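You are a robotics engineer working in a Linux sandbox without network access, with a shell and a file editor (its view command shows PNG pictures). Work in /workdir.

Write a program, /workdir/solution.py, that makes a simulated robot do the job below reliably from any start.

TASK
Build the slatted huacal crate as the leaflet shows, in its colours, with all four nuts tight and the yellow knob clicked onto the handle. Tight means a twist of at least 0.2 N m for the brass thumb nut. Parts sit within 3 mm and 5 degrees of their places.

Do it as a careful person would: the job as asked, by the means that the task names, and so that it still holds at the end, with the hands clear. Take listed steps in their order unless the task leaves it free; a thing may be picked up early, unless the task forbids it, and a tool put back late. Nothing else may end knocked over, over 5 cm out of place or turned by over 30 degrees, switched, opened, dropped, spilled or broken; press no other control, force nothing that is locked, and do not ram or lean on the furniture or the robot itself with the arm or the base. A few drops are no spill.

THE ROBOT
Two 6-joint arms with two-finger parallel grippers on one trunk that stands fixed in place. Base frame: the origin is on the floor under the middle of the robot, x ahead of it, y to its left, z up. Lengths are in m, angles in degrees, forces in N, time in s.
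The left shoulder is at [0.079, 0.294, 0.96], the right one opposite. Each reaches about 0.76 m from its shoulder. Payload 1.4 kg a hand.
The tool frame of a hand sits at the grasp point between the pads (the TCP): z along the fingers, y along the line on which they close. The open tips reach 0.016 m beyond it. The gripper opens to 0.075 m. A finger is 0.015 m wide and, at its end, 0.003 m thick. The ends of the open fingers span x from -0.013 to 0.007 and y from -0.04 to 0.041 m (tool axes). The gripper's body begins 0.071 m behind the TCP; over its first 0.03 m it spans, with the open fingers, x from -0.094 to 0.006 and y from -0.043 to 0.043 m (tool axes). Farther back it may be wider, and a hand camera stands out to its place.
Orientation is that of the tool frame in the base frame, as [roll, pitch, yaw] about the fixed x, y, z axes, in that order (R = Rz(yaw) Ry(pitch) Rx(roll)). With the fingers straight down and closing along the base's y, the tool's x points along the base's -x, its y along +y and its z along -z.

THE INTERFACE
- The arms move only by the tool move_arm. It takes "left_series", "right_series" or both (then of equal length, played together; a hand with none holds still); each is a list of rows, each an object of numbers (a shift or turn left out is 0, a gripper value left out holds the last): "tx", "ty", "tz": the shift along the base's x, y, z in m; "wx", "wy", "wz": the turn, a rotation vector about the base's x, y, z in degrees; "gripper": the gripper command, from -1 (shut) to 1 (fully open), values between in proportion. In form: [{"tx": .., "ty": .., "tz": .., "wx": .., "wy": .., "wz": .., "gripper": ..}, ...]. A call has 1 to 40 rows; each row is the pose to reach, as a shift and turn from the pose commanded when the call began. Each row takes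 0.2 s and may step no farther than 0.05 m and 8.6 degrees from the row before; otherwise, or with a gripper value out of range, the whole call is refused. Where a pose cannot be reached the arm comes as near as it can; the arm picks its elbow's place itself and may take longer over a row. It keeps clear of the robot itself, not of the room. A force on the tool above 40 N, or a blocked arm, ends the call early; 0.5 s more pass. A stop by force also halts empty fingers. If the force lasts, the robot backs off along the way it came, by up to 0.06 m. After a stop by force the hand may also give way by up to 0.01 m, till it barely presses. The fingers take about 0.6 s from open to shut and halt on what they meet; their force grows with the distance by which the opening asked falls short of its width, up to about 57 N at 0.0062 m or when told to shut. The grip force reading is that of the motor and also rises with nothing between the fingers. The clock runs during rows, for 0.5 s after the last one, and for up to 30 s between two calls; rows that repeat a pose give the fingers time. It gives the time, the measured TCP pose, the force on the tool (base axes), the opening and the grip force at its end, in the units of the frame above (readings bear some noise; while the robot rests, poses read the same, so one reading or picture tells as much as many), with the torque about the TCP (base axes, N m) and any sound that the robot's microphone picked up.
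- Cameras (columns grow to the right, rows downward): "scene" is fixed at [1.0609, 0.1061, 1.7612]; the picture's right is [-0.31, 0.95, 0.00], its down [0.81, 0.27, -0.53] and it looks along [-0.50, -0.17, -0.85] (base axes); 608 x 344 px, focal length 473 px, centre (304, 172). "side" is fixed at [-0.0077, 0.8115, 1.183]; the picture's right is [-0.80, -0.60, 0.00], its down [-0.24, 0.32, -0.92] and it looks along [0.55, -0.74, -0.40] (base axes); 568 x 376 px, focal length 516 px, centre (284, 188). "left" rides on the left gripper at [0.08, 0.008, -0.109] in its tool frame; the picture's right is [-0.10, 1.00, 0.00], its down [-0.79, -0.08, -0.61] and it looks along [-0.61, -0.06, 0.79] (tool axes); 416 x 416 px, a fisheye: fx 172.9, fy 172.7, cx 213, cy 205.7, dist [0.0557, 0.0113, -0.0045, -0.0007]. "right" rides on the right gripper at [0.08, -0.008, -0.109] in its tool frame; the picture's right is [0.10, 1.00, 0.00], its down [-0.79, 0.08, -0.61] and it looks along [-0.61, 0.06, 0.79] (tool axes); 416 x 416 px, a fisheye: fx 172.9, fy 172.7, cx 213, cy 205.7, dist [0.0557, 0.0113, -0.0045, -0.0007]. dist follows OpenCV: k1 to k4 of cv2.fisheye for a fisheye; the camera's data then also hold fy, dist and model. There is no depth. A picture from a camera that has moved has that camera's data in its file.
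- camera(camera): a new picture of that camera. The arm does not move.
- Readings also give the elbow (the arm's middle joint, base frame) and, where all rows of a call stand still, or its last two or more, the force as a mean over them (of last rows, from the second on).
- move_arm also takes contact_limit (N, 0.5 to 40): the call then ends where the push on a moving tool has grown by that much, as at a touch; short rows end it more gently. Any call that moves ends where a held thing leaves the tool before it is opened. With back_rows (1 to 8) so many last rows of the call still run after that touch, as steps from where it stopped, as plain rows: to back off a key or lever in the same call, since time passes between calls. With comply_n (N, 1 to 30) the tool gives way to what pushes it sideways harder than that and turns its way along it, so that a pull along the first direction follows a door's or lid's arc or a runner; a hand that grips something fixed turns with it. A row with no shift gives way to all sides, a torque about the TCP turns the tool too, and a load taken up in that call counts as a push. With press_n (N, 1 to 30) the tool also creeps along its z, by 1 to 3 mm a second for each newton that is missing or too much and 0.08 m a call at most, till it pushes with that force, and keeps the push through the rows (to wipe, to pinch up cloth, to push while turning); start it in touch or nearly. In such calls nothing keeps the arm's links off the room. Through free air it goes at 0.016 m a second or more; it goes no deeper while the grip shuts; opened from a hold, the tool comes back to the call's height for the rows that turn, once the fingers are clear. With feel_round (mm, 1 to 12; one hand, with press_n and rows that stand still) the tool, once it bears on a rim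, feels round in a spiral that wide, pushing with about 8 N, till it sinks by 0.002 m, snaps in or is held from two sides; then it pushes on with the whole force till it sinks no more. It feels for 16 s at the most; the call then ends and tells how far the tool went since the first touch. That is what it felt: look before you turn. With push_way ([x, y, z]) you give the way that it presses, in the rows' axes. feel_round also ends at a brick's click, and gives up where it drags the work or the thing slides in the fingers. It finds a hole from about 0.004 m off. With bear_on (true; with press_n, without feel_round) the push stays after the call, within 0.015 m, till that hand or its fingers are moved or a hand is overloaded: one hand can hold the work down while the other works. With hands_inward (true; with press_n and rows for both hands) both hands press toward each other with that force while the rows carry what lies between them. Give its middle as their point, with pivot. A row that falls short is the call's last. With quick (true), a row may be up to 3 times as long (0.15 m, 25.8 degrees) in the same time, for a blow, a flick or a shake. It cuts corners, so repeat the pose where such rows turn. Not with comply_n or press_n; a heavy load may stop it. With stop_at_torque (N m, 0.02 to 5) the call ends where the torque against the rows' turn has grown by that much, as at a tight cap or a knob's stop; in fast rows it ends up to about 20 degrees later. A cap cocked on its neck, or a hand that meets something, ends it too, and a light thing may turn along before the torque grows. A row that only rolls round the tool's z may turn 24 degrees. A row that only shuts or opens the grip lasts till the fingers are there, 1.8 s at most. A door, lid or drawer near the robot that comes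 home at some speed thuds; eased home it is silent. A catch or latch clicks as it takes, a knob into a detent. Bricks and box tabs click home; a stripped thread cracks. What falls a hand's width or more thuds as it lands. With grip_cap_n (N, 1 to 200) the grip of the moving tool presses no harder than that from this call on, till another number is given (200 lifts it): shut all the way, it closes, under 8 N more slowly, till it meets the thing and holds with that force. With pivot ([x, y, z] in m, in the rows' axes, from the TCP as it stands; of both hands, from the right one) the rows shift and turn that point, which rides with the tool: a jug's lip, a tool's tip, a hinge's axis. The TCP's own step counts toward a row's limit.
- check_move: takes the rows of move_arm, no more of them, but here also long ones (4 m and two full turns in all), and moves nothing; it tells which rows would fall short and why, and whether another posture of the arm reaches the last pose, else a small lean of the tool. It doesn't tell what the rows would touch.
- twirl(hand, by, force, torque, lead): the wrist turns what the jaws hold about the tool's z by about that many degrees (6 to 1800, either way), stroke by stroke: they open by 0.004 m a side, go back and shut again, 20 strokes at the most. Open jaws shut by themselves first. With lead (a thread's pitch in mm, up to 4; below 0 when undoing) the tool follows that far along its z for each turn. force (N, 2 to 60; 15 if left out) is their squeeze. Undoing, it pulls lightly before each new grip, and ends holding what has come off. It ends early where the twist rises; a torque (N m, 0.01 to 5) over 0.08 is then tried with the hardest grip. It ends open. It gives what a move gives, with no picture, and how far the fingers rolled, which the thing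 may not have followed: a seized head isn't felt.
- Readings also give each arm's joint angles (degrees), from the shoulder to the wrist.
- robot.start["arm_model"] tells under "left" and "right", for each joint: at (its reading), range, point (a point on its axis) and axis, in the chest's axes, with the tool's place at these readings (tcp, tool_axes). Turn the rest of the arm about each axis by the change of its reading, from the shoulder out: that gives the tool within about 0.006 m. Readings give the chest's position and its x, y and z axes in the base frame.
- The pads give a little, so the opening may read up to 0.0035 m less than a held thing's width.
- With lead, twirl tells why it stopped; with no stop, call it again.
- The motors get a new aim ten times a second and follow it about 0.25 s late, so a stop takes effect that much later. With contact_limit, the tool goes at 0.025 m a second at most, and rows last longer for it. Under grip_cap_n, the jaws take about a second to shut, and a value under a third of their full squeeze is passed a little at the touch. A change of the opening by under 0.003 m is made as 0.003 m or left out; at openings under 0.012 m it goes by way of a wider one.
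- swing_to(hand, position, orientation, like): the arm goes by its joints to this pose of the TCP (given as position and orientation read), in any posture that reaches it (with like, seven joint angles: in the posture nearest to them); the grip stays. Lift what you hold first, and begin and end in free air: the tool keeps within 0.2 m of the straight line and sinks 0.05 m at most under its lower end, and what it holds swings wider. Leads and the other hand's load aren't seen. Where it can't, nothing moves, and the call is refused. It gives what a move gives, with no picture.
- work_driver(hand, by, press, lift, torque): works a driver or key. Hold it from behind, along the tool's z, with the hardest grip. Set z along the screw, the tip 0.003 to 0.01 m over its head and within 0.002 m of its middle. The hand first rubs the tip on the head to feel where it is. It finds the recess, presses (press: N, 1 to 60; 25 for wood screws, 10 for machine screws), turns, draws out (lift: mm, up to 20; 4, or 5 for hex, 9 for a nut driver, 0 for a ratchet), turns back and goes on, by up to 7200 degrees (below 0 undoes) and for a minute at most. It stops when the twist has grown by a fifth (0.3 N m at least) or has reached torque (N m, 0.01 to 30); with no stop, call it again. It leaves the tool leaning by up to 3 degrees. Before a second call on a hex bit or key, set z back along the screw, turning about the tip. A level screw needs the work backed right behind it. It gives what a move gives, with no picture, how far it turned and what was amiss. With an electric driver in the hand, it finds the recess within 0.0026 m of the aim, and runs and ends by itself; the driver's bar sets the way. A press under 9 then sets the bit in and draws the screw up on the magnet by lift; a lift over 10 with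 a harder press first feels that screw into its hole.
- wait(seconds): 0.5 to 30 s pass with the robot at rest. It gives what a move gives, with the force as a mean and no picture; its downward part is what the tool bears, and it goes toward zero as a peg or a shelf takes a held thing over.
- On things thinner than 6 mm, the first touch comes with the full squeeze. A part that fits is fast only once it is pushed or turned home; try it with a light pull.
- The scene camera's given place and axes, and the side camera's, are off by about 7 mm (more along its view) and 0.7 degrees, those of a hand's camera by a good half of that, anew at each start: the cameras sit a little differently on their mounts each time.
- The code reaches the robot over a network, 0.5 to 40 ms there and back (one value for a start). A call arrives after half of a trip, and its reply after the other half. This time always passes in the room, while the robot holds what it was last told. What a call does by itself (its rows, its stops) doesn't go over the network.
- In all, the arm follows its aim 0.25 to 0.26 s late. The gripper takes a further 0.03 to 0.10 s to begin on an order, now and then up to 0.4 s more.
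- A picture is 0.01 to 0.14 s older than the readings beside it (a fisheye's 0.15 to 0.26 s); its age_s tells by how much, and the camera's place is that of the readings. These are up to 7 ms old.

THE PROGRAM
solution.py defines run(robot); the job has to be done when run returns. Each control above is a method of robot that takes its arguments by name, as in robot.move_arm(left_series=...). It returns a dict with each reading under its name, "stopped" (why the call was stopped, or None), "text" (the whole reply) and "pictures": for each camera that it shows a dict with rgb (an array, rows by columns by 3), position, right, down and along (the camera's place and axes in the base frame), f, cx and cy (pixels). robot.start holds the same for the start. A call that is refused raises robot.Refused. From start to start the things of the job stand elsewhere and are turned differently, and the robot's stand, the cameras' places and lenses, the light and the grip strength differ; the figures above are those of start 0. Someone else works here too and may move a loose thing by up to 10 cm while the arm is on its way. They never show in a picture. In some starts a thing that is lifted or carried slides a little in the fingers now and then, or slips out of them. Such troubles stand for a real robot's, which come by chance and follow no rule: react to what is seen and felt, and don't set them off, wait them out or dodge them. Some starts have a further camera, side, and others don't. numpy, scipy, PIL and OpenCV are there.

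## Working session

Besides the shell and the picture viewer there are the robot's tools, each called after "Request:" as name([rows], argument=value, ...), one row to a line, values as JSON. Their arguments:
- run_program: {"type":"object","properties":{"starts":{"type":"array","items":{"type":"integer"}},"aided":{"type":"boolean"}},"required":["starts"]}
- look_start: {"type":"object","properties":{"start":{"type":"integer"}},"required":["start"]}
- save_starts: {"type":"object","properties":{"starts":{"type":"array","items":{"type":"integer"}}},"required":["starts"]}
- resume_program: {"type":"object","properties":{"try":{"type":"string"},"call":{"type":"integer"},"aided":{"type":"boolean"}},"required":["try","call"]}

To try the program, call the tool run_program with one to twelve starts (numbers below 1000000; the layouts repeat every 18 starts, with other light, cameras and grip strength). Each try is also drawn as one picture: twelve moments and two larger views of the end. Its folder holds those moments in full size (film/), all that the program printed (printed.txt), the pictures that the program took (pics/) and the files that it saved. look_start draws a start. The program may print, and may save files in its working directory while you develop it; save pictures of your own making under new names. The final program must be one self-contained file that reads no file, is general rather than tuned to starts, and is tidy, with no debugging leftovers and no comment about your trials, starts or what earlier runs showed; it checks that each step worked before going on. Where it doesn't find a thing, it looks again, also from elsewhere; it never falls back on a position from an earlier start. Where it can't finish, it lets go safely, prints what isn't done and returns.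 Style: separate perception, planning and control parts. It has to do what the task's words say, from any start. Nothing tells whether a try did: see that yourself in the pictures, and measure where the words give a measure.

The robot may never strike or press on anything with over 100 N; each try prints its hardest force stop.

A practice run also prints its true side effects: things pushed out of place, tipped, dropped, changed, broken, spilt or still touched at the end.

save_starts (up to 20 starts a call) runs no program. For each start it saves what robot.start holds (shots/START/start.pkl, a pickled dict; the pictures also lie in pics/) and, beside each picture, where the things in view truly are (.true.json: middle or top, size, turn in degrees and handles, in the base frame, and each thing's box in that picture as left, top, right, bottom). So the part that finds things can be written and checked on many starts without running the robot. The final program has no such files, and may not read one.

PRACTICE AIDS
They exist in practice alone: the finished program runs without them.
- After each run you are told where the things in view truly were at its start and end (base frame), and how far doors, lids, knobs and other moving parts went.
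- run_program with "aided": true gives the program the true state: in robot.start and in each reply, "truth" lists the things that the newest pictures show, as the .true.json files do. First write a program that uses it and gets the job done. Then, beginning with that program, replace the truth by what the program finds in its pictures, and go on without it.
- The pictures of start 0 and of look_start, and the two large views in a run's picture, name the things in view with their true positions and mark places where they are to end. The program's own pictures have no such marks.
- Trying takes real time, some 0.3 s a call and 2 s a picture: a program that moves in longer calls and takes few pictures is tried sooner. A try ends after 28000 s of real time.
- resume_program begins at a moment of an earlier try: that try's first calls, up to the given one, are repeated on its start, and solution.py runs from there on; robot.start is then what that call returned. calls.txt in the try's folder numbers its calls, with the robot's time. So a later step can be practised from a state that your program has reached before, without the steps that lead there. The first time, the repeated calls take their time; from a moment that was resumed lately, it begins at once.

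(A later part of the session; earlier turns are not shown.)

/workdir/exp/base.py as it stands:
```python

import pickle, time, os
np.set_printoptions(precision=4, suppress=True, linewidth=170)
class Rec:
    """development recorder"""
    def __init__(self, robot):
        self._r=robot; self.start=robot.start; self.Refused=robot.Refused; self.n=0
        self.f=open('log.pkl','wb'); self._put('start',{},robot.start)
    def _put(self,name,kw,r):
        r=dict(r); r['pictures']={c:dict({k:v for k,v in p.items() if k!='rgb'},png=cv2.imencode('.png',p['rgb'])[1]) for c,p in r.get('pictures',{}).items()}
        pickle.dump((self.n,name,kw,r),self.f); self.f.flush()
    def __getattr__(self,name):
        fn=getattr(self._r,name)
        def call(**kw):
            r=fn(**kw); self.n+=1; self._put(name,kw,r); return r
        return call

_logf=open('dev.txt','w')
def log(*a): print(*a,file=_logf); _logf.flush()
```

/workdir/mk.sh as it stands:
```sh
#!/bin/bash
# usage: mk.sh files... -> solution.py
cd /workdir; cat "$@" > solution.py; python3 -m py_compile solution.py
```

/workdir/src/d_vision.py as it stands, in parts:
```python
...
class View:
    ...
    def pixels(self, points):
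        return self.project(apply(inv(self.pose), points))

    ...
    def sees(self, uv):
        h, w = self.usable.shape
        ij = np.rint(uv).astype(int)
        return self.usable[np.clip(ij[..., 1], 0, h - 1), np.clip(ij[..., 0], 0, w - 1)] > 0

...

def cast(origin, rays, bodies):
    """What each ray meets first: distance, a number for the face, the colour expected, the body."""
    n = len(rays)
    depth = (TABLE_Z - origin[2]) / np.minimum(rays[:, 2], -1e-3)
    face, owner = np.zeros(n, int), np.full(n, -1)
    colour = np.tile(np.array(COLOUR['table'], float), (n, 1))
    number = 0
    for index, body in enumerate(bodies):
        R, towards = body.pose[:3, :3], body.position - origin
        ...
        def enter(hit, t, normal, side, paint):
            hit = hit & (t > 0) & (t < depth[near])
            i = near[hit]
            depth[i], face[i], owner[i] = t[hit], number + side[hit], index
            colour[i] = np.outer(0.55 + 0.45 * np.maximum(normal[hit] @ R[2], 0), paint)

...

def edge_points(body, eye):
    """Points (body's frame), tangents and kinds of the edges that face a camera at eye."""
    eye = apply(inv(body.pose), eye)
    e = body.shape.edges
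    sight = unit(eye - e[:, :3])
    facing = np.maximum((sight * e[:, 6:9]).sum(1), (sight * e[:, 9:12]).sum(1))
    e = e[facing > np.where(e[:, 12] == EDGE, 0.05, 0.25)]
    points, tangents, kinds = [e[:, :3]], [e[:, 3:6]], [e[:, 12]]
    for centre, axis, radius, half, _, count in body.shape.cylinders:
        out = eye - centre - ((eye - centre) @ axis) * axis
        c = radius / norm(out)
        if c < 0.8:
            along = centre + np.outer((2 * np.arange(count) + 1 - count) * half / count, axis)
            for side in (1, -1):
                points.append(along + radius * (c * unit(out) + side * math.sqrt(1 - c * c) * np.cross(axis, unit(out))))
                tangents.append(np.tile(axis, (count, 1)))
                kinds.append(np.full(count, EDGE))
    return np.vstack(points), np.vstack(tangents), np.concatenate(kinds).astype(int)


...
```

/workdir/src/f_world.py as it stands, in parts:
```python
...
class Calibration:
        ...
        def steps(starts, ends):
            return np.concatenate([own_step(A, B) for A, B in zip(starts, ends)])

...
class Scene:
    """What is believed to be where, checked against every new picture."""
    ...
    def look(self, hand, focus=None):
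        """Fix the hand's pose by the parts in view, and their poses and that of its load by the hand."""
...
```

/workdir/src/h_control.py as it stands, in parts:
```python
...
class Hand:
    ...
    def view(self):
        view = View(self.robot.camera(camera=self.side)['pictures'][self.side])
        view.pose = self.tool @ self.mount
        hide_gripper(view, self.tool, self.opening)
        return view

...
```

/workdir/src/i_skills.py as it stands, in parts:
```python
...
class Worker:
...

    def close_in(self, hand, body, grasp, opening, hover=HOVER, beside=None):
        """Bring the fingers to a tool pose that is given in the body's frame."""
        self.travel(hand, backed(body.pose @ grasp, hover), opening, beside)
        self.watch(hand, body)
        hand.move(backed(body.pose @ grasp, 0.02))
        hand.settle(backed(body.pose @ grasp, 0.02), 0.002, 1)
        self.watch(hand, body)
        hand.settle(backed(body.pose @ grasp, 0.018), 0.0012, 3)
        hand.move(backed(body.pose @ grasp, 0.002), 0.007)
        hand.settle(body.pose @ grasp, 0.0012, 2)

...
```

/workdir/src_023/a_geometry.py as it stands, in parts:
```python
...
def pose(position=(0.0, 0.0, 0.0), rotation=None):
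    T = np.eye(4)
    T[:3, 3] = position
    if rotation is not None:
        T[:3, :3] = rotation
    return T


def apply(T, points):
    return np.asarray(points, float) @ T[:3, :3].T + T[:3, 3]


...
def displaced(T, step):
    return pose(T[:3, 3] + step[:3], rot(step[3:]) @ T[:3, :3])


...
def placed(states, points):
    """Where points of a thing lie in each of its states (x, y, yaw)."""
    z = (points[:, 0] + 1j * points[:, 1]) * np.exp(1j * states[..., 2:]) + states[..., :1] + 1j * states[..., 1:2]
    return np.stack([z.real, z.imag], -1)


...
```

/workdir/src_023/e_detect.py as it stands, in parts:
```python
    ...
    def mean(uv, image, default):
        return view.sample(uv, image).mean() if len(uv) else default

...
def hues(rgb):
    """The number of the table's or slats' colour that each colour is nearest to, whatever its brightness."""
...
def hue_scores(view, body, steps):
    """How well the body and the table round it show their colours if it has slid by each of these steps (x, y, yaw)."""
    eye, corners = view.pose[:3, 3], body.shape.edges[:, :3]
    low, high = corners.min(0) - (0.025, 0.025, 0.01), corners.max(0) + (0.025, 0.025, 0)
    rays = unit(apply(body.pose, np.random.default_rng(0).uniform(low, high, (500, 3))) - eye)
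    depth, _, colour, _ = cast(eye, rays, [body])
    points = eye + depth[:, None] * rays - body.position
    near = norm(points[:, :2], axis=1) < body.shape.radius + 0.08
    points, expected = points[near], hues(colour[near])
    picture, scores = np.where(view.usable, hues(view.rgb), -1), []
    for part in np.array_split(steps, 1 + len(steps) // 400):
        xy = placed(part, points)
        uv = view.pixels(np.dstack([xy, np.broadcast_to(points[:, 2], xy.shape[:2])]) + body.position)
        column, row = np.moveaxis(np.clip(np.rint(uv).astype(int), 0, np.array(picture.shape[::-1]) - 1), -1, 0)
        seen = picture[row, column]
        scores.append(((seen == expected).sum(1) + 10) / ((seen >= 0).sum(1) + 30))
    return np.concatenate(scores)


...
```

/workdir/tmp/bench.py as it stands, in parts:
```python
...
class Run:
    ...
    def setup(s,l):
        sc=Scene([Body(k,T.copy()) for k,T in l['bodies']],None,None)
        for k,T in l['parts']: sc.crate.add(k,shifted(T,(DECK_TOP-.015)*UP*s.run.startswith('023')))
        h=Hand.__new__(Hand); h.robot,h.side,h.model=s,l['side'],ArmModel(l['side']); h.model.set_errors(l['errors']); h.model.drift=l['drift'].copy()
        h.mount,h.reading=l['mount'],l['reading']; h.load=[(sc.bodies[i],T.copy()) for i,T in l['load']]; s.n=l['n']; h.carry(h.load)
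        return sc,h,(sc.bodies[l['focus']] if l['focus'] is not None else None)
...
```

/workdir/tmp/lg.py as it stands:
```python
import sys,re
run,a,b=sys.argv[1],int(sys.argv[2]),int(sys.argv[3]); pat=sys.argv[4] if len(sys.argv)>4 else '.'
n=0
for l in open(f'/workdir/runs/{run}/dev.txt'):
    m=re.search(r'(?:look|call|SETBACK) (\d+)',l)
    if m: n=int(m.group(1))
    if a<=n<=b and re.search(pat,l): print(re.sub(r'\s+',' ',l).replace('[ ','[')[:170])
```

```bash
cd /workdir; python3 tmp/lg.py 024_start17 1075 1230 | cut -c1-140 | head -120
```

```text
 look 1109 [-0.2 0.2 -0. ] 0.1 *flo313/1007 
 load 7/14 7/14 [-1.3 -0. -0. ] [-0. -0. 0.] 
 over [2.4 -1.5 2.7] 
 look 1112 [0.1 -0.2 0.1] 0.1 *flo297/990 
 load 6/14 6/14 [-0.1 0. -0. ] [0. -0. 0.] 
 over [-0.5 0.1 1.7] 
 peck [0. 5.] [-0.7 3.6 0.1] [0.4 0.1 2.8] 
 look 1118 [0. 0.3 -0.2] 0.05 *flo269/1007 
 load 6/14 6/14 [-0.1 0. -0. ] [0. -0. -0.] 
 peck [0. 0.] [0.5 1.7 0.2] [0.1 -0.2 3.5] 
 peck [1.3 0. ] [1.6 0.5 0.4] [1.4 0.8 6.4] 
 peck [-1.3 0. ] [-1.3 -0.1 0.1] [1.2 0.9 5. ] 
 peck [-0.6 1.1] [0.2 0.8 0.6] [1. -0.1 3.3] 
 peck [0.7 -1.1] [0.8 -1.3 0.1] [0.5 -0.2 5.1] 
 peck [-0.7 -1.1] [-0.4 -1.3 0.1] [1.3 0.1 4.2] 
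 peck [0.7 1.1] [1. 1.3 0.2] [0. 0.6 3.6] 
 peck [2.6 0. ] [3.2 0.3 0.1] [0.7 0.4 5.3] 
 peck [-2.6 0. ] [-3. 1.3 -0. ] [1.4 0.9 7.1] 
 peck [1.8 1.8] [2.1 2.6 0.5] [1.2 1. 3.2] 
 peck [-1.8 -1.8] [-1.8 -2.4 0.2] [1.9 0.1 4.9] 
 peck [-1.8 1.8] [-2.6 1.8 0.1] [1. -0.1 5. ] 
 peck [1.8 -1.8] [2.7 -2.1 0.3] [-0.4 -0.4 1.9] 
 look 1167 [-0.1 -0.4 0.3] 0.05 *flo296/1009 
 load 6/14 6/14 [0.1 0. 0. ] [0. -0. -0.] 
 over [3.1 -1.7 1.1] 
 look 1169 [0.1 -0.2 0.1] 0.09 *flo304/995 
 load 7/14 7/14 [-0. 0. 0.] [-0. 0. -0.] 
 over [-0.3 0.4 1.9] 
 peck [0. 5.] [1. 4.3 -0.3] [0.2 0.8 4.3] 
 look 1176 [0.1 -0.2 0.1] 0.1 *flo293/989 
 load 6/14 6/14 [-0.1 0. 0. ] [0. 0. 0.] 
 peck [0. 0.] [-0.5 1.1 -0.5] [-1.2 -0.2 3.1] 
 peck [1.3 0. ] [1.5 1.2 -0. ] [1.7 1.1 3.7] 
 peck [-1.3 0. ] [-1.3 0.3 -0.3] [0.1 0.8 2.8] 
 peck [-0.6 1.1] [-0.4 2.2 -0.1] [0.1 -0.2 3.7] 
 peck [0.7 -1.1] [0.4 -0.5 -0.3] [1.2 0.8 3.2] 
 peck [-0.7 -1.1] [-0.5 -0.7 -0.1] [1.5 0.4 4.7] 
 peck [0.7 1.1] [0.8 0. -0.1] [0.8 -0.1 2.8] 
 peck [2.6 0. ] [2.6 -0.4 -0.1] [0.6 -0.2 3.2] 
 peck [-2.6 0. ] [-2.5 0.3 -0.3] [-0.2 0. 3.3] 
 peck [1.8 1.8] [2.7 1.6 0. ] [0.6 -0.3 2.6] 
 peck [-1.8 -1.8] [-1.9 -1.2 -0.1] [0.9 -0.2 3.3] 
 peck [-1.8 1.8] [-1.6 2.2 -0.1] [0.7 0.1 2.7] 
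 peck [1.8 -1.8] [2.2 -2.1 -0.5] [0.4 0.1 3.7] 
SETBACK 1224 a nut would not go on its post 
== step call 1224 cpu 105 t 1930.3 
nut right [-0.095 -0.062 0.114] 52 t 1930.3 
 look 1226 [-0.1 0.1 0.2] 0.13 *flo320/1043 
 load 5/14 5/14 [-0. -0.1 -0. ] [0. -0. -0.] 
 over [3.4 -0.2 9.8] 
 look 1229 [-0.1 0.7 -0.6] 0.21 *flo280/1012 
 load 7/14 7/14 [-0.1 0. -0. ] [0. -0. -0.] 
 over [-1.8 -0.9 7. ] 
```

```bash
cd /workdir; for r in 024_start17 024_start2; do echo; echo $r; awk '/^nut /{printf "\n%s ", $0; p=1; next} /^run down/{p=0} p&&/peck/{printf "P"} p&&/SETB/{printf " %s",$0}' runs/$r/dev.txt; done; for r in 2 3 5 7 12; do echo; echo $r; awk '/^nut /{printf "\n%s ", $0; p=1; next} /^run down/{p=0} p&&/peck/{printf "P"} p&&/SETB/{printf " %s",$0}' runs/023_start$r/dev.txt; done
```

```text
024_start17

nut left [-0.095  0.062  0.114] 52 t 1410.8 PP
nut right [-0.095 -0.062  0.114] 53 t 1634.2 PPPPPPPPPPPPPPPPPPPPPPPPPPPPPPPPPPPPPPPPPP SETBACK 1224 a nut would not go on its post
nut right [-0.095 -0.062  0.114] 52 t 1930.3 PPPPPPPPPPPPPPPPPPPPPPPPPPPPPPPPPPPPPPPPPP SETBACK 1413 a nut would not go on its post
nut right [-0.095 -0.062  0.114] 52 t 2224.7 PP
nut left [0.095 0.062 0.114] 52 t 2448.9 PP
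nut left [ 0.095 -0.062  0.114] 48 t 2657.0 PPPPPPPPPPPPPPPPPPPPPPPPPPPPPP
024_start2

nut left [ 0.095 -0.062  0.114] 53 t 1327.5 PPPP
nut right [-0.095  0.062  0.114] 52 t 1569.1 PPPPP
nut right [-0.095 -0.062  0.114] 52 t 1802.2 PPPP
nut right [0.095 0.062 0.114] 40 t 2042.0 PPP
2

nut right [-0.095  0.062  0.113] 52 t 1291.6 PPPPP
nut right [-0.095 -0.062  0.113] 52 t 1529.6 PP
nut left [ 0.095 -0.062  0.113] 49 t 1773.4 PP
nut right [0.095 0.062 0.113] 40 t 2014.4 PPPPPPPPPP
3

nut left [ 0.095 -0.062  0.113] 53 t 1389.4 PPP
nut left [0.095 0.062 0.113] 52 t 1606.7 PP
nut left [-0.095  0.062  0.113] 53 t 1814.2 PP
nut left [-0.095 -0.062  0.113] 32 t 2036.0 PP
5

nut left [0.095 0.062 0.113] 52 t 969.2 PPP
nut left [ 0.095 -0.062  0.113] 52 t 1172.7 PP
nut left [-0.095  0.062  0.113] 44 t 1381.4 PPPPPPPPPPPPPPPPPPPPPPP
nut left [-0.095 -0.062  0.113] 34 t 1738.4 PPPPPP
7

nut left [0.095 0.062 0.113] 52 t 1252.2 PP
nut right [-0.095 -0.062  0.113] 53 t 1464.7 PPPPPPPPPP
nut left [ 0.095 -0.062  0.113] 52 t 1726.7 PP
nut left [-0.095  0.062  0.113] 52 t 1949.5 PP
12

nut left [0.095 0.062 0.113] 53 t 1138.3 PP
nut left [ 0.095 -0.062  0.113] 53 t 1342.6 PPPP
nut left [-0.095  0.062  0.113] 52 t 1568.0 PP
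nut left [-0.095 -0.062  0.113] 34 t 1792.9 PPPPPP SETBACK 1228 a pose is out of reach
```

```bash
cd /workdir; cat tmp/v4.py; python3 tmp/lg.py 024_start17 1040 1110 | cut -c1-140 | tail -32;  python3 tmp/lg.py 024_start17 1405 1440 | cut -c1-140 | head -50
```

```text
exec(open('/workdir/tmp/bench.py').read())
s=float(sys.argv[1]); box=np.array([int(x) for x in sys.argv[2].split(',')]); ims=[]
for a in sys.argv[4:]:
    st,n=a.split('@'); R=Run(st if '_' in st else f'023_start{st}'); l=R.at(int(n)); sc,h,focus=R.setup(l); v=h.view()
    load_=[b for b,_ in h.load]; v.pose=l['after'][0]@h.mount; sc.crate.pose=l['after'][1]; h.model.drift=l['after'][0]@inv(h.tool)@h.model.drift; h.carry(h.load)
    E=Edges(v,[sc.crate]+load_); E.search(1.5); im=draw(v,E,s,box); cv2.putText(im,a,(3,14),0,.5,(0,255,255),1); ims.append(im)
    print(a,[(t['name'],t['centre'],t['yaw'],t['tilt']) for t in R.truth[int(n)] or [] if t['name'].split()[0] in('wooden','huacal')], load_ and (apply(load_[0].pose,(0,0,ROD_Z)),sc.crate.position))
mont(ims,'/workdir/tmp/a.png',int(sys.argv[3]),1)
 look 1043 [-0. 3.3 -2.6] 0.1 *flo303/1060 
 load 6/14 6/14 [-1.6 0. -0. ] [-0. -0. 0.] 
 over [-5.4 -2.6 20.3] 
 look 1046 [0.3 -0.4 0.4] 0.06 *flo289/989 
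 load 7/14 7/14 [-0. 0. 0.] [-0. 0. -0.] 
 over [0.1 3.5 2.3] 
 look 1049 [0. 0. -0.2] 0.06 *flo283/989 
 load 5/14 5/14 [0.1 -0. 0. ] [0. -0. -0.] 
 over [-0.3 0.9 0.6] 
 look 1052 [-0. -0.3 0.1] 0.09 *flo280/978 
 load 4/14 4/14 [-0.3 0.1 -0. ] [-0. -0. 0.] 
 over [-0.1 -0. -1.9] 
 peck [0. 5.] [-0.7 4.7 3.1] [1. 1. 5.1] 
 look 1059 [0.1 0.1 -0.1] 0.1 *flo293/982 
 load 7/14 7/14 [-0.2 0. -0. ] [-0. -0. 0.] 
 peck [0. 0.] [-0.2 -1.3 0.3] [1.5 -0.2 4.6] 
 peck [1.3 0. ] [2. -0.4 0.3] [0.2 0. 3.9] 
 peck [-1.3 0. ] [-0.7 -0.3 0.1] [0.2 -0.3 1.5] 
 peck [-0.6 1.1] [-1. 0.5 -0. ] [-0.2 -0.2 3.5] 
 peck [0.7 -1.1] [0.7 -0.9 0.3] [2.8 0.2 6.6] 
 peck [-0.7 -1.1] [-0.2 -1.3 -0.1] [1.1 0.7 4.5] 
 peck [0.7 1.1] [0. 1.5 -0. ] [0.9 0.3 3.1] 
 peck [2.6 0. ] [2.7 -0.5 -0. ] [0. -1.2 3.4] 
 peck [-2.6 0. ] [-2.3 -0.2 0.2] [0.8 1.3 4.1] 
 peck [1.8 1.8] [2.9 3.2 0.2] [0.7 0.1 3.7] 
 peck [-1.8 -1.8] [-1.5 -1.8 -0.1] [1.9 0. 5. ] 
 peck [-1.8 1.8] [-1.5 1.6 0.5] [3.7 1.2 4.1] 
 peck [1.8 -1.8] [1.9 -1.6 0.2] [2.7 0. 4.1] 
 look 1109 [-0.2 0.2 -0. ] 0.1 *flo313/1007 
 load 7/14 7/14 [-1.3 -0. -0. ] [-0. -0. 0.] 
 over [2.4 -1.5 2.7] 
SETBACK 1413 a nut would not go on its post 
== step call 1413 cpu 119 t 2224.7 
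nut right [-0.095 -0.062 0.114] 52 t 2224.7 
 look 1415 [-0.1 0.1 0.4] 0.14 *flo313/1040 
 load 5/14 5/14 [-0. -0.1 -0. ] [0. 0. -0.] 
 over [4.9 -0.7 8.9] 
 look 1418 [-0.3 -2.4 2.1] 0.13 *flo323/1006 
 load 4/14 4/14 [0.1 -0. 0. ] [0. 0. 0.] 
 over [2.9 -1.7 2. ] 
 look 1421 [0. -0.9 0.7] 0.27 *flo324/994 
 load 6/14 6/14 [0.2 -0. 0. ] [0. 0. 0.] 
 over [1.6 -0.9 -0.3] 
 look 1424 [0. -0.2 -0.1] 0.24 *flo302/985 
 load 6/14 6/14 [0. -0. -0.] [0. -0. 0.] 
 over [-0.2 0.8 -0.2] 
 peck [0. 5.] [0.4 4.6 -3.3] [2.6 -0.1 1.7] 
 look 1430 [-0.1 0.3 -0.1] 0.23 *flo324/992 
 load 6/14 6/14 [0.4 -0. 0. ] [-0. -0. 0.] 
 peck [0. 0.] [-0.1 -0.3 -4.6] [0.8 0.1 0.9] 
 turned [-2.7 -1.2 7. ] [-3.6 -4.2 0.9] [0.15 -0.21 0.09] 
== step call 1437 cpu 124 t 2262.4 
run down right [-0.095 -0.062 0.114] 
```

```bash
cd /workdir; python3 tmp/v4.py 2.6 70,70,350,300 2 024_start17@1040 024_start17@1043 024_start17@1059 024_start17@1430 2>&1 | tail -5
```

```text
  File "/workdir/tmp/v4.py", line 4, in <module>
    st,n=a.split('@'); R=Run(st if '_' in st else f'023_start{st}'); l=R.at(int(n)); sc,h,focus=R.setup(l); v=h.view()
                                                                       ~~~~^^^^^^^^
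  File "<string>", line 13, in at
StopIteration
```

```bash
cd /workdir; python3 tmp/v4.py 2.4 60,50,360,290 2 024_start17@1043 024_start17@1059 024_start17@1418 024_start17@1430 2>&1 | tail -5 | cut -c1-220
```

```text
024_start17@1043 [('huacal floor', [0.364, 0.026, 0.803], -86.0, 0), ('wooden handle rod', [0.39, -0.462, 0.758], 15.0, 90)] (array([ 0.435, -0.053,  0.911]), array([0.363, 0.04 , 0.74 ]))
024_start17@1059 [('huacal floor', [0.364, 0.026, 0.803], -86.0, 0), ('wooden handle rod', [0.39, -0.462, 0.758], 15.0, 90)] (array([ 0.432, -0.049,  0.891]), array([0.364, 0.042, 0.74 ]))
024_start17@1418 [('huacal floor', [0.365, 0.027, 0.803], -86.0, 0), ('wooden handle rod', [0.39, -0.462, 0.758], 15.0, 90)] (array([ 0.435, -0.05 ,  0.892]), array([0.366, 0.036, 0.74 ]))
024_start17@1430 [('huacal floor', [0.365, 0.027, 0.803], -86.0, 0), ('wooden handle rod', [0.39, -0.462, 0.758], 15.0, 90)] (array([ 0.434, -0.053,  0.892]), array([0.366, 0.036, 0.74 ]))
```

View /workdir/tmp/a.png

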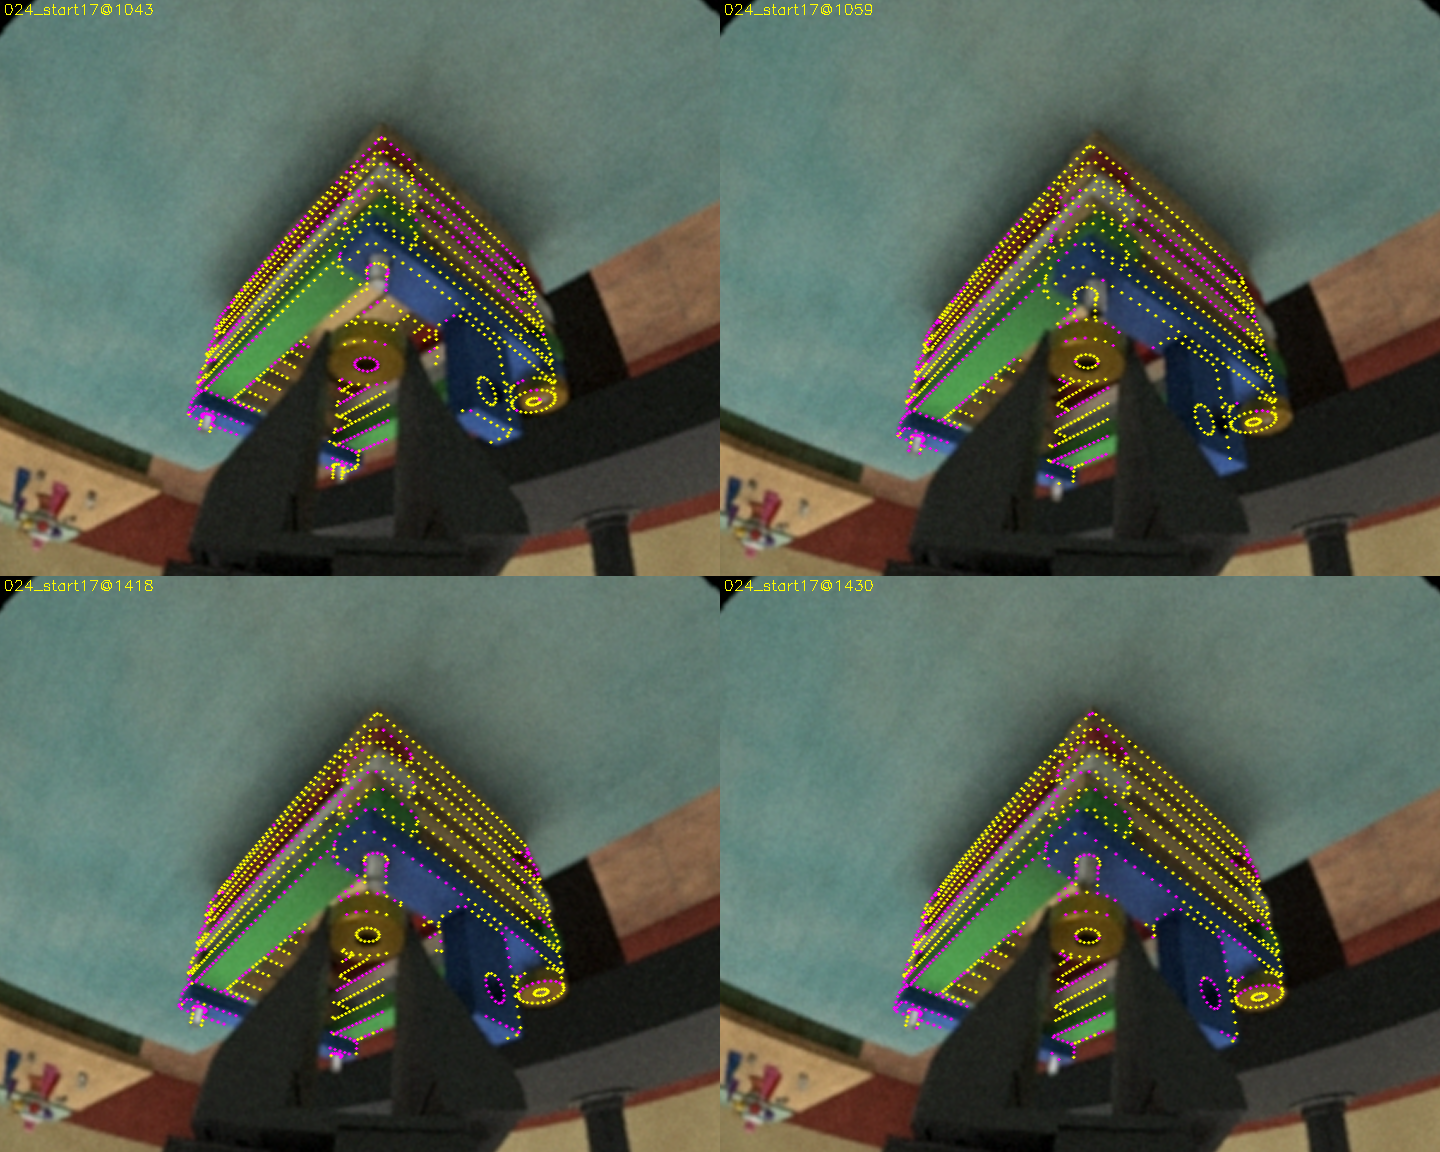

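```bash
cd /workdir; cat > tmp/b12.py <<'EOF'
exec(open('/workdir/tmp/bench.py').read())
def hue_map(view, body, steps, load=()):
    eye=view.pose[:3,3]
    uv=view.pixels(apply(body.pose,body.shape.edges[:,:3])); lo,hi=np.maximum(uv.min(0)-12,0),np.minimum(uv.max(0)+12,415)
    uv=np.random.default_rng(0).uniform(lo,hi,(2500,2)); uv=uv[view.sees(uv)]
    rays=view.rays(uv); depth,_,colour,owner=cast(eye,rays,[body]+list(load))
    points=eye+depth[:,None]*rays-body.position
    near=(norm(points[:,:2],axis=1)<body.shape.radius+0.03)&(owner<1)
    points,expected=points[near],hues(colour[near])
    picture=np.where(view.usable,hues(view.rgb),-1)
    xy=placed(steps,points)
    uv=view.pixels(np.dstack([xy,np.broadcast_to(points[:,2],xy.shape[:2])])+body.position)
    column,row=np.moveaxis(np.clip(np.rint(uv).astype(int),0,np.array(picture.shape[::-1])-1),-1,0)
    seen=picture[row,column]
    return ((seen==expected).sum(1)+10)/((seen>=0).sum(1)+30),len(points)
sh=np.arange(-3,4)*.004; steps=np.stack(np.meshgrid(sh,sh,(-.04,0,.04)),-1).reshape(-1,3); mid=len(steps)//2
if __name__=='__main__':
  for run in sys.argv[1:]:
    R=Run(run); out=[]; t0=time.process_time(); cnt=0
    for l in R.looks:
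        if l['focus']!=0 or not l['parts'] or 'after' not in l: continue
        sc,h,focus=R.setup(l); v=h.view(); v.pose=l['after'][0]@h.mount; sc.crate.pose=l['after'][1]
        for (b,_),T in zip(h.load,l['after'][2]): b.pose=T
        s,n=hue_map(v,sc.crate,steps,[b for b,_ in h.load]); k=s.argmax(); cnt+=1; out.append(s[mid])
        if s[k]-s[mid]>0.012: print(run[2:],l['n'],l['chain'][1],len(l['parts']),n,'%.3f -> %.3f'%(s[mid],s[k]),steps[k]*(1e3,1e3,57))
    print(run,cnt,'looks',np.percentile(out,(0,5,50)).round(2),(time.process_time()-t0)/cnt)
EOF
(python3 tmp/b12.py 024_start17 > tmp/o1.txt &  python3 tmp/b12.py 024_start2 > tmp/o2.txt; wait); cat tmp/o1.txt tmp/o2.txt | cut -c1-100
```

```text
4_start17 1043 find_post 15 1630 0.760 -> 0.830 [ 4. -4.  0.]
4_start17 1046 line_up 15 1584 0.764 -> 0.821 [ 4. -8.  0.]
4_start17 1049 line_up 15 1577 0.745 -> 0.826 [ 0. -8.  0.]
4_start17 1052 line_up 15 1566 0.761 -> 0.817 [ 0. -8.  0.]
4_start17 1059 find_post 15 1574 0.759 -> 0.826 [ 4. -8.  0.]
4_start17 1109 find_post 15 1608 0.760 -> 0.819 [ 0. -8.  0.]
4_start17 1112 line_up 15 1584 0.760 -> 0.824 [ 4. -8.  0.]
4_start17 1118 find_post 15 1590 0.782 -> 0.834 [ 0. -8.  0.]
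4_start17 1167 find_post 15 1615 0.762 -> 0.829 [ 0. -8.  0.]
4_start17 1169 line_up 15 1588 0.756 -> 0.830 [ 0. -8.  0.]
4_start17 1176 find_post 15 1581 0.755 -> 0.828 [ 0. -8.  0.]
4_start17 1226 find_post 15 1634 0.766 -> 0.820 [ 4. -8.  0.]
4_start17 1229 line_up 15 1590 0.794 -> 0.830 [ 0. -4.  0.]
4_start17 1231 line_up 15 1572 0.748 -> 0.830 [ 0. -8.  0.]
4_start17 1234 line_up 15 1604 0.769 -> 0.826 [ 0. -8.  0.]
4_start17 1237 line_up 15 1582 0.757 -> 0.830 [ 0. -8.  0.]
4_start17 1244 find_post 15 1582 0.763 -> 0.823 [ 0. -8.  0.]
4_start17 1294 find_post 15 1620 0.773 -> 0.817 [ 0. -8.  0.]
4_start17 1297 line_up 15 1584 0.776 -> 0.823 [ 0. -4.  0.]
4_start17 1304 find_post 15 1585 0.746 -> 0.834 [ 4. -8.  0.]
4_start17 1354 find_post 15 1627 0.762 -> 0.811 [ 4. -8.  0.]
4_start17 1357 line_up 15 1588 0.765 -> 0.823 [ 0. -8.  0.]
4_start17 1363 find_post 15 1594 0.753 -> 0.811 [ 4. -8.  0.]
4_start17 1415 find_post 15 1638 0.766 -> 0.823 [ 0. -4.  0.]
4_start17 1514 stroke 16 1580 0.807 -> 0.834 [0. 4. 0.]
4_start17 1523 stroke 16 1578 0.798 -> 0.829 [0. 4. 0.]
4_start17 2046 line_up 18 876 0.757 -> 0.783 [ 8.   -4.   -2.28]
4_start17 2049 line_up 18 877 0.763 -> 0.794 [ 8.   -4.   -2.28]
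4_start17 2051 pass_eye 18 908 0.733 -> 0.777 [ 8.    4.   -2.28]
4_start17 2053 insert_rod 18 538 0.826 -> 0.851 [ 4.    8.   -2.28]
4_start17 2055 insert_rod 18 369 0.852 -> 0.924 [12.   12.    2.28]
4_start17 2057 insert_rod 18 343 0.753 -> 0.914 [12.   -8.    2.28]
024_start17 235 looks [0.72 0.76 0.84] 0.16379014243829787
4_start2 1217 stroke 17 1573 0.883 -> 0.901 [0. 4. 0.]
4_start2 1244 stroke 17 1585 0.877 -> 0.895 [0. 4. 0.]
4_start2 1253 stroke 17 1561 0.881 -> 0.896 [0. 4. 0.]
4_start2 1549 insert_rod 18 718 0.790 -> 0.818 [  4.   -12.    -2.28]
4_start2 1552 line_up 18 842 0.761 -> 0.800 [ -4.   -12.     2.28]
4_start2 1555 line_up 18 857 0.760 -> 0.797 [  0.   -12.     2.28]
4_start2 1558 line_up 18 866 0.762 -> 0.788 [  0.   -12.     2.28]
4_start2 1561 line_up 18 825 0.757 -> 0.782 [ 0.   -8.    2.28]
4_start2 1563 line_up 18 835 0.764 -> 0.789 [  0.   -12.     2.28]
4_start2 1565 pass_eye 18 750 0.785 -> 0.801 [ 0. -4.  0.]
024_start2 219 looks [0.76 0.79 0.9 ] 0.16286938394063927
```

```bash
cd /workdir; sed -i 's/uniform(low, high, (500, 3))/uniform(low, high, (1200, 3))/' src/e_detect.py; cat > tmp/b13.py <<'EOF'
exec(open('/workdir/tmp/bench.py').read())
sh=np.arange(-3,4)*.004; steps=np.stack(np.meshgrid(sh,sh,(-.04,0,.04)),-1).reshape(-1,3); mid=len(steps)//2
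for run in sys.argv[1:]:
    R=Run(run); out=[]; t0=time.process_time(); cnt=0
    for l in R.looks:
        if l['focus']!=0 or not l['parts'] or 'after' not in l: continue
        sc,h,focus=R.setup(l); v=h.view(); v.pose=l['after'][0]@h.mount; sc.crate.pose=l['after'][1]
        s=hue_scores(v,sc.crate,steps); k=s.argmax(); cnt+=1; out.append(s[mid])
        if s[k]-s[mid]>0.012: print(run[2:],l['n'],l['chain'][1],len(l['parts']),'%.3f -> %.3f'%(s[mid],s[k]),steps[k]*(1e3,1e3,57))
    print(run,cnt,'looks',np.percentile(out,(0,5,50)).round(2),(time.process_time()-t0)/cnt)
EOF
(python3 tmp/b13.py 024_start17 > tmp/o1.txt &  python3 tmp/b13.py 024_start2 > tmp/o2.txt; wait); cat tmp/o1.txt tmp/o2.txt | cut -c1-100
```

```text
4_start17 466 line_up 7 0.663 -> 0.679 [0.   4.   2.28]
4_start17 491 pass_shoulders 7 0.680 -> 0.692 [0.   0.   2.28]
4_start17 547 pass_shoulders 7 0.683 -> 0.697 [0.   0.   2.28]
4_start17 555 pass_shoulders 7 0.685 -> 0.698 [0.   0.   2.28]
4_start17 583 thread 7 0.643 -> 0.662 [-4.    0.    2.28]
4_start17 589 line_up 7 0.670 -> 0.682 [0.   0.   2.28]
4_start17 592 line_up 7 0.669 -> 0.684 [0.   0.   2.28]
4_start17 1043 find_post 15 0.727 -> 0.785 [ 4. -8.  0.]
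4_start17 1046 line_up 15 0.743 -> 0.792 [ 0. -4.  0.]
4_start17 1049 line_up 15 0.730 -> 0.794 [ 0. -8.  0.]
4_start17 1052 line_up 15 0.725 -> 0.784 [ 0. -8.  0.]
4_start17 1059 find_post 15 0.708 -> 0.778 [ 0. -8.  0.]
4_start17 1109 find_post 15 0.713 -> 0.792 [ 0. -8.  0.]
4_start17 1112 line_up 15 0.717 -> 0.779 [ 0. -8.  0.]
4_start17 1118 find_post 15 0.720 -> 0.787 [ 0. -8.  0.]
4_start17 1167 find_post 15 0.721 -> 0.786 [ 0. -8.  0.]
4_start17 1169 line_up 15 0.717 -> 0.788 [ 0. -8.  0.]
4_start17 1176 find_post 15 0.714 -> 0.789 [ 0. -4.  0.]
4_start17 1226 find_post 15 0.729 -> 0.795 [ 0. -4.  0.]
4_start17 1229 line_up 15 0.753 -> 0.784 [ 0. -4.  0.]
4_start17 1231 line_up 15 0.715 -> 0.777 [ 0. -8.  0.]
4_start17 1234 line_up 15 0.725 -> 0.782 [ 0. -4.  0.]
4_start17 1237 line_up 15 0.720 -> 0.776 [ 0. -4.  0.]
4_start17 1244 find_post 15 0.720 -> 0.786 [ 0. -8.  0.]
4_start17 1294 find_post 15 0.721 -> 0.784 [ 0. -4.  0.]
4_start17 1297 line_up 15 0.733 -> 0.789 [ 0. -4.  0.]
4_start17 1304 find_post 15 0.718 -> 0.773 [ 0. -8.  0.]
4_start17 1354 find_post 15 0.731 -> 0.783 [ 0. -8.  0.]
4_start17 1357 line_up 15 0.723 -> 0.782 [ 0. -8.  0.]
4_start17 1363 find_post 15 0.719 -> 0.792 [ 0. -8.  0.]
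4_start17 1415 find_post 15 0.712 -> 0.786 [ 0. -4.  0.]
4_start17 1514 stroke 16 0.757 -> 0.802 [0. 4. 0.]
4_start17 1523 stroke 16 0.761 -> 0.803 [0. 4. 0.]
4_start17 2046 line_up 18 0.618 -> 0.641 [12.    4.   -2.28]
4_start17 2049 line_up 18 0.618 -> 0.644 [12.    0.   -2.28]
4_start17 2051 pass_eye 18 0.603 -> 0.642 [12.    4.   -2.28]
4_start17 2053 insert_rod 18 0.670 -> 0.706 [ 0.   12.   -2.28]
4_start17 2055 insert_rod 18 0.790 -> 0.847 [12.   12.   -2.28]
4_start17 2057 insert_rod 18 0.707 -> 0.765 [ 8.   -4.   -2.28]
024_start17 235 looks [0.57 0.67 0.83] 0.14317297671914894
4_start2 341 thread 2 0.664 -> 0.680 [4. 0. 0.]
4_start2 344 line_up 2 0.693 -> 0.705 [4. 0. 0.]
4_start2 414 pass_shoulders 4 0.875 -> 0.887 [ 0. -4.  0.]
4_start2 501 line_up 7 0.686 -> 0.706 [0.   0.   2.28]
4_start2 512 line_up 7 0.695 -> 0.708 [0.   4.   2.28]
4_start2 829 line_up 13 0.828 -> 0.845 [ 0. -4.  0.]
4_start2 1217 stroke 17 0.820 -> 0.854 [0. 4. 0.]
4_start2 1226 stroke 17 0.820 -> 0.850 [0. 4. 0.]
4_start2 1244 stroke 17 0.826 -> 0.844 [0. 4. 0.]
4_start2 1565 pass_eye 18 0.670 -> 0.684 [ 0. -4.  0.]
4_start2 1570 pass_eye 18 0.647 -> 0.664 [ 0. -4.  0.]
024_start2 219 looks [0.64 0.68 0.85] 0.1480324977260274
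```

```bash
cd /workdir; cat > tmp/b14.py <<'EOF'
exec(open('/workdir/tmp/bench.py').read())
src12=open('/workdir/tmp/b12.py').read().split('\n',1)[1].split("if __name__")[0]; exec(src12)
import inspect
castsrc=open('/workdir/src/d_vision.py').read(); castsrc=castsrc[castsrc.index('def cast('):castsrc.index('def edge_points')]
def shade(k): exec(castsrc.replace('0.55 + 0.45','%g + %g'%(k,1-k)),globals())
fit0=fit; REACH=[None]
def fit(view,bodies,camera_doubt=(0,0),reaches=(5,3,2,1.5),others=(),edge_type=Edges):
    if REACH[0] and reaches==(7,4,2.5,1.5,1.5) and camera_doubt[0]: reaches=REACH[0]
    return fit0(view,bodies,camera_doubt,reaches,others,edge_type)
fa=Scene._fit_all; PRE=[0]
def _fit_all(self,view,bodies,load,focus):
    if PRE[0]:
        s=hue_scores(view,self.crate,steps); k=s.argmax()
        if s[k]-s[mid]>0.025: x,y,a=steps[k]; self.crate.pose=displaced(self.crate.pose,np.array([x,y,0,0,0,a]))
    return fa(self,view,bodies,load,focus)
Scene._fit_all=_fit_all
V={'A':(0,None,.55),'B':(1,None,.55),'C':(1,(4,2.5,1.5,1.5),.55),'D':(1,(4,2.5,1.5,1.5),.38),'E':(1,None,.38)}
for run in sys.argv[1:]:
    R=Run(run); res={k:[] for k in V}
    ls=[l for l in R.looks if l['focus']==0 and l['parts'] and 'after' in l and 'insert_rod' not in l['chain']]
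    ls=[l for i,l in enumerate(ls) if i%6==0 or l['chain'][1] in('find_post','thread','close_in') and i%2==0]
    for l in ls:
        row=[]
        for name,(pre,reach,k) in V.items():
            PRE[0],REACH[0]=pre,reach; shade(k)
            sc,h,focus=R.setup(l); v=sc.look(h,focus); s,n=hue_map(v,sc.crate,steps[mid:mid+1],[b for b,_ in h.load]); res[name].append(s[0]); row.append(s[0])
        if np.ptp(row)>0.02: print(run[2:],l['n'],l['chain'][1],len(l['parts']),np.round(row,3))
    best=np.max([res[k] for k in V],0); print(run,len(ls),{k:(round(np.mean(best-res[k]),4),int((best-res[k]>0.02).sum())) for k in V})
EOF
(python3 tmp/b14.py 024_start17 023_start5 > tmp/o1.txt &  python3 tmp/b14.py 024_start2 023_start7 > tmp/o2.txt; wait); cat tmp/o1.txt tmp/o2.txt | cut -c1-200
```

```text
4_start17 1052 line_up 15 [0.761 0.847 0.846 0.838 0.838]
4_start17 1109 find_post 15 [0.76  0.851 0.851 0.85  0.846]
4_start17 1118 find_post 15 [0.783 0.85  0.85  0.846 0.847]
4_start17 1169 line_up 15 [0.755 0.852 0.851 0.853 0.853]
4_start17 1226 find_post 15 [0.766 0.851 0.852 0.853 0.856]
4_start17 1237 line_up 15 [0.758 0.854 0.854 0.856 0.855]
4_start17 1294 find_post 15 [0.773 0.845 0.845 0.847 0.846]
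4_start17 1304 find_post 15 [0.746 0.841 0.841 0.841 0.841]
4_start17 1357 line_up 15 [0.765 0.841 0.84  0.84  0.84 ]
4_start17 1415 find_post 15 [0.766 0.862 0.861 0.851 0.851]
024_start17 59 {'A': (np.float64(0.0156), 10), 'B': (np.float64(0.001), 0), 'C': (np.float64(0.0011), 0), 'D': (np.float64(0.0014), 0), 'E': (np.float64(0.0013), 0)}
3_start5 798 find_post 15 [0.871 0.914 0.914 0.914 0.914]
3_start5 1259 stroke 18 [0.794 0.794 0.829 0.821 0.819]
023_start5 57 {'A': (np.float64(0.0024), 2), 'B': (np.float64(0.0018), 1), 'C': (np.float64(0.0011), 0), 'D': (np.float64(0.0014), 0), 'E': (np.float64(0.0016), 0)}
024_start2 49 {'A': (np.float64(0.0008), 0), 'B': (np.float64(0.0008), 0), 'C': (np.float64(0.0007), 0), 'D': (np.float64(0.0016), 0), 'E': (np.float64(0.0017), 0)}
023_start7 46 {'A': (np.float64(0.0008), 0), 'B': (np.float64(0.0008), 0), 'C': (np.float64(0.0008), 0), 'D': (np.float64(0.0012), 0), 'E': (np.float64(0.0011), 0)}
```

```bash
cd /workdir && ls && wc -l src/*.py && cat bld.sh && cat exp/e13.py && cat tmp/b14.py
```

```text
__pycache__
bench
bld.sh
exp
mk.sh
pics
runs
shots
solution.py
src
src_023
start0
tmp
tools_view.py
   102 src/a_geometry.py
    97 src/b_kinematics.py
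   170 src/c_parts.py
   364 src/d_vision.py
   203 src/e_detect.py
   295 src/f_world.py
   445 src/g_plan.py
   157 src/h_control.py
   499 src/i_skills.py
   303 src/j_job.py
  2635 total
#!/bin/bash
cd /workdir; ./mk.sh src/[a-j]_*.py exp/base.py exp/run2.py exp/${1:-e13}.py
MOST_SETBACKS=4; MAXCALLS=2300; RESUME=None
exec(open('/workdir/tmp/bench.py').read())
src12=open('/workdir/tmp/b12.py').read().split('\n',1)[1].split("if __name__")[0]; exec(src12)
import inspect
castsrc=open('/workdir/src/d_vision.py').read(); castsrc=castsrc[castsrc.index('def cast('):castsrc.index('def edge_points')]
def shade(k): exec(castsrc.replace('0.55 + 0.45','%g + %g'%(k,1-k)),globals())
fit0=fit; REACH=[None]
def fit(view,bodies,camera_doubt=(0,0),reaches=(5,3,2,1.5),others=(),edge_type=Edges):
    if REACH[0] and reaches==(7,4,2.5,1.5,1.5) and camera_doubt[0]: reaches=REACH[0]
    return fit0(view,bodies,camera_doubt,reaches,others,edge_type)
fa=Scene._fit_all; PRE=[0]
def _fit_all(self,view,bodies,load,focus):
    if PRE[0]:
        s=hue_scores(view,self.crate,steps); k=s.argmax()
        if s[k]-s[mid]>0.025: x,y,a=steps[k]; self.crate.pose=displaced(self.crate.pose,np.array([x,y,0,0,0,a]))
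    return fa(self,view,bodies,load,focus)
Scene._fit_all=_fit_all
V={'A':(0,None,.55),'B':(1,None,.55),'C':(1,(4,2.5,1.5,1.5),.55),'D':(1,(4,2.5,1.5,1.5),.38),'E':(1,None,.38)}
for run in sys.argv[1:]:
    R=Run(run); res={k:[] for k in V}
    ls=[l for l in R.looks if l['focus']==0 and l['parts'] and 'after' in l and 'insert_rod' not in l['chain']]
    ls=[l for i,l in enumerate(ls) if i%6==0 or l['chain'][1] in('find_post','thread','close_in') and i%2==0]
    for l in ls:
        row=[]
        for name,(pre,reach,k) in V.items():
            PRE[0],REACH[0]=pre,reach; shade(k)
            sc,h,focus=R.setup(l); v=sc.look(h,focus); s,n=hue_map(v,sc.crate,steps[mid:mid+1],[b for b,_ in h.load]); res[name].append(s[0]); row.append(s[0])
        if np.ptp(row)>0.02: print(run[2:],l['n'],l['chain'][1],len(l['parts']),np.round(row,3))
    best=np.max([res[k] for k in V],0); print(run,len(ls),{k:(round(np.mean(best-res[k]),4),int((best-res[k]>0.02).sum())) for k in V})
```

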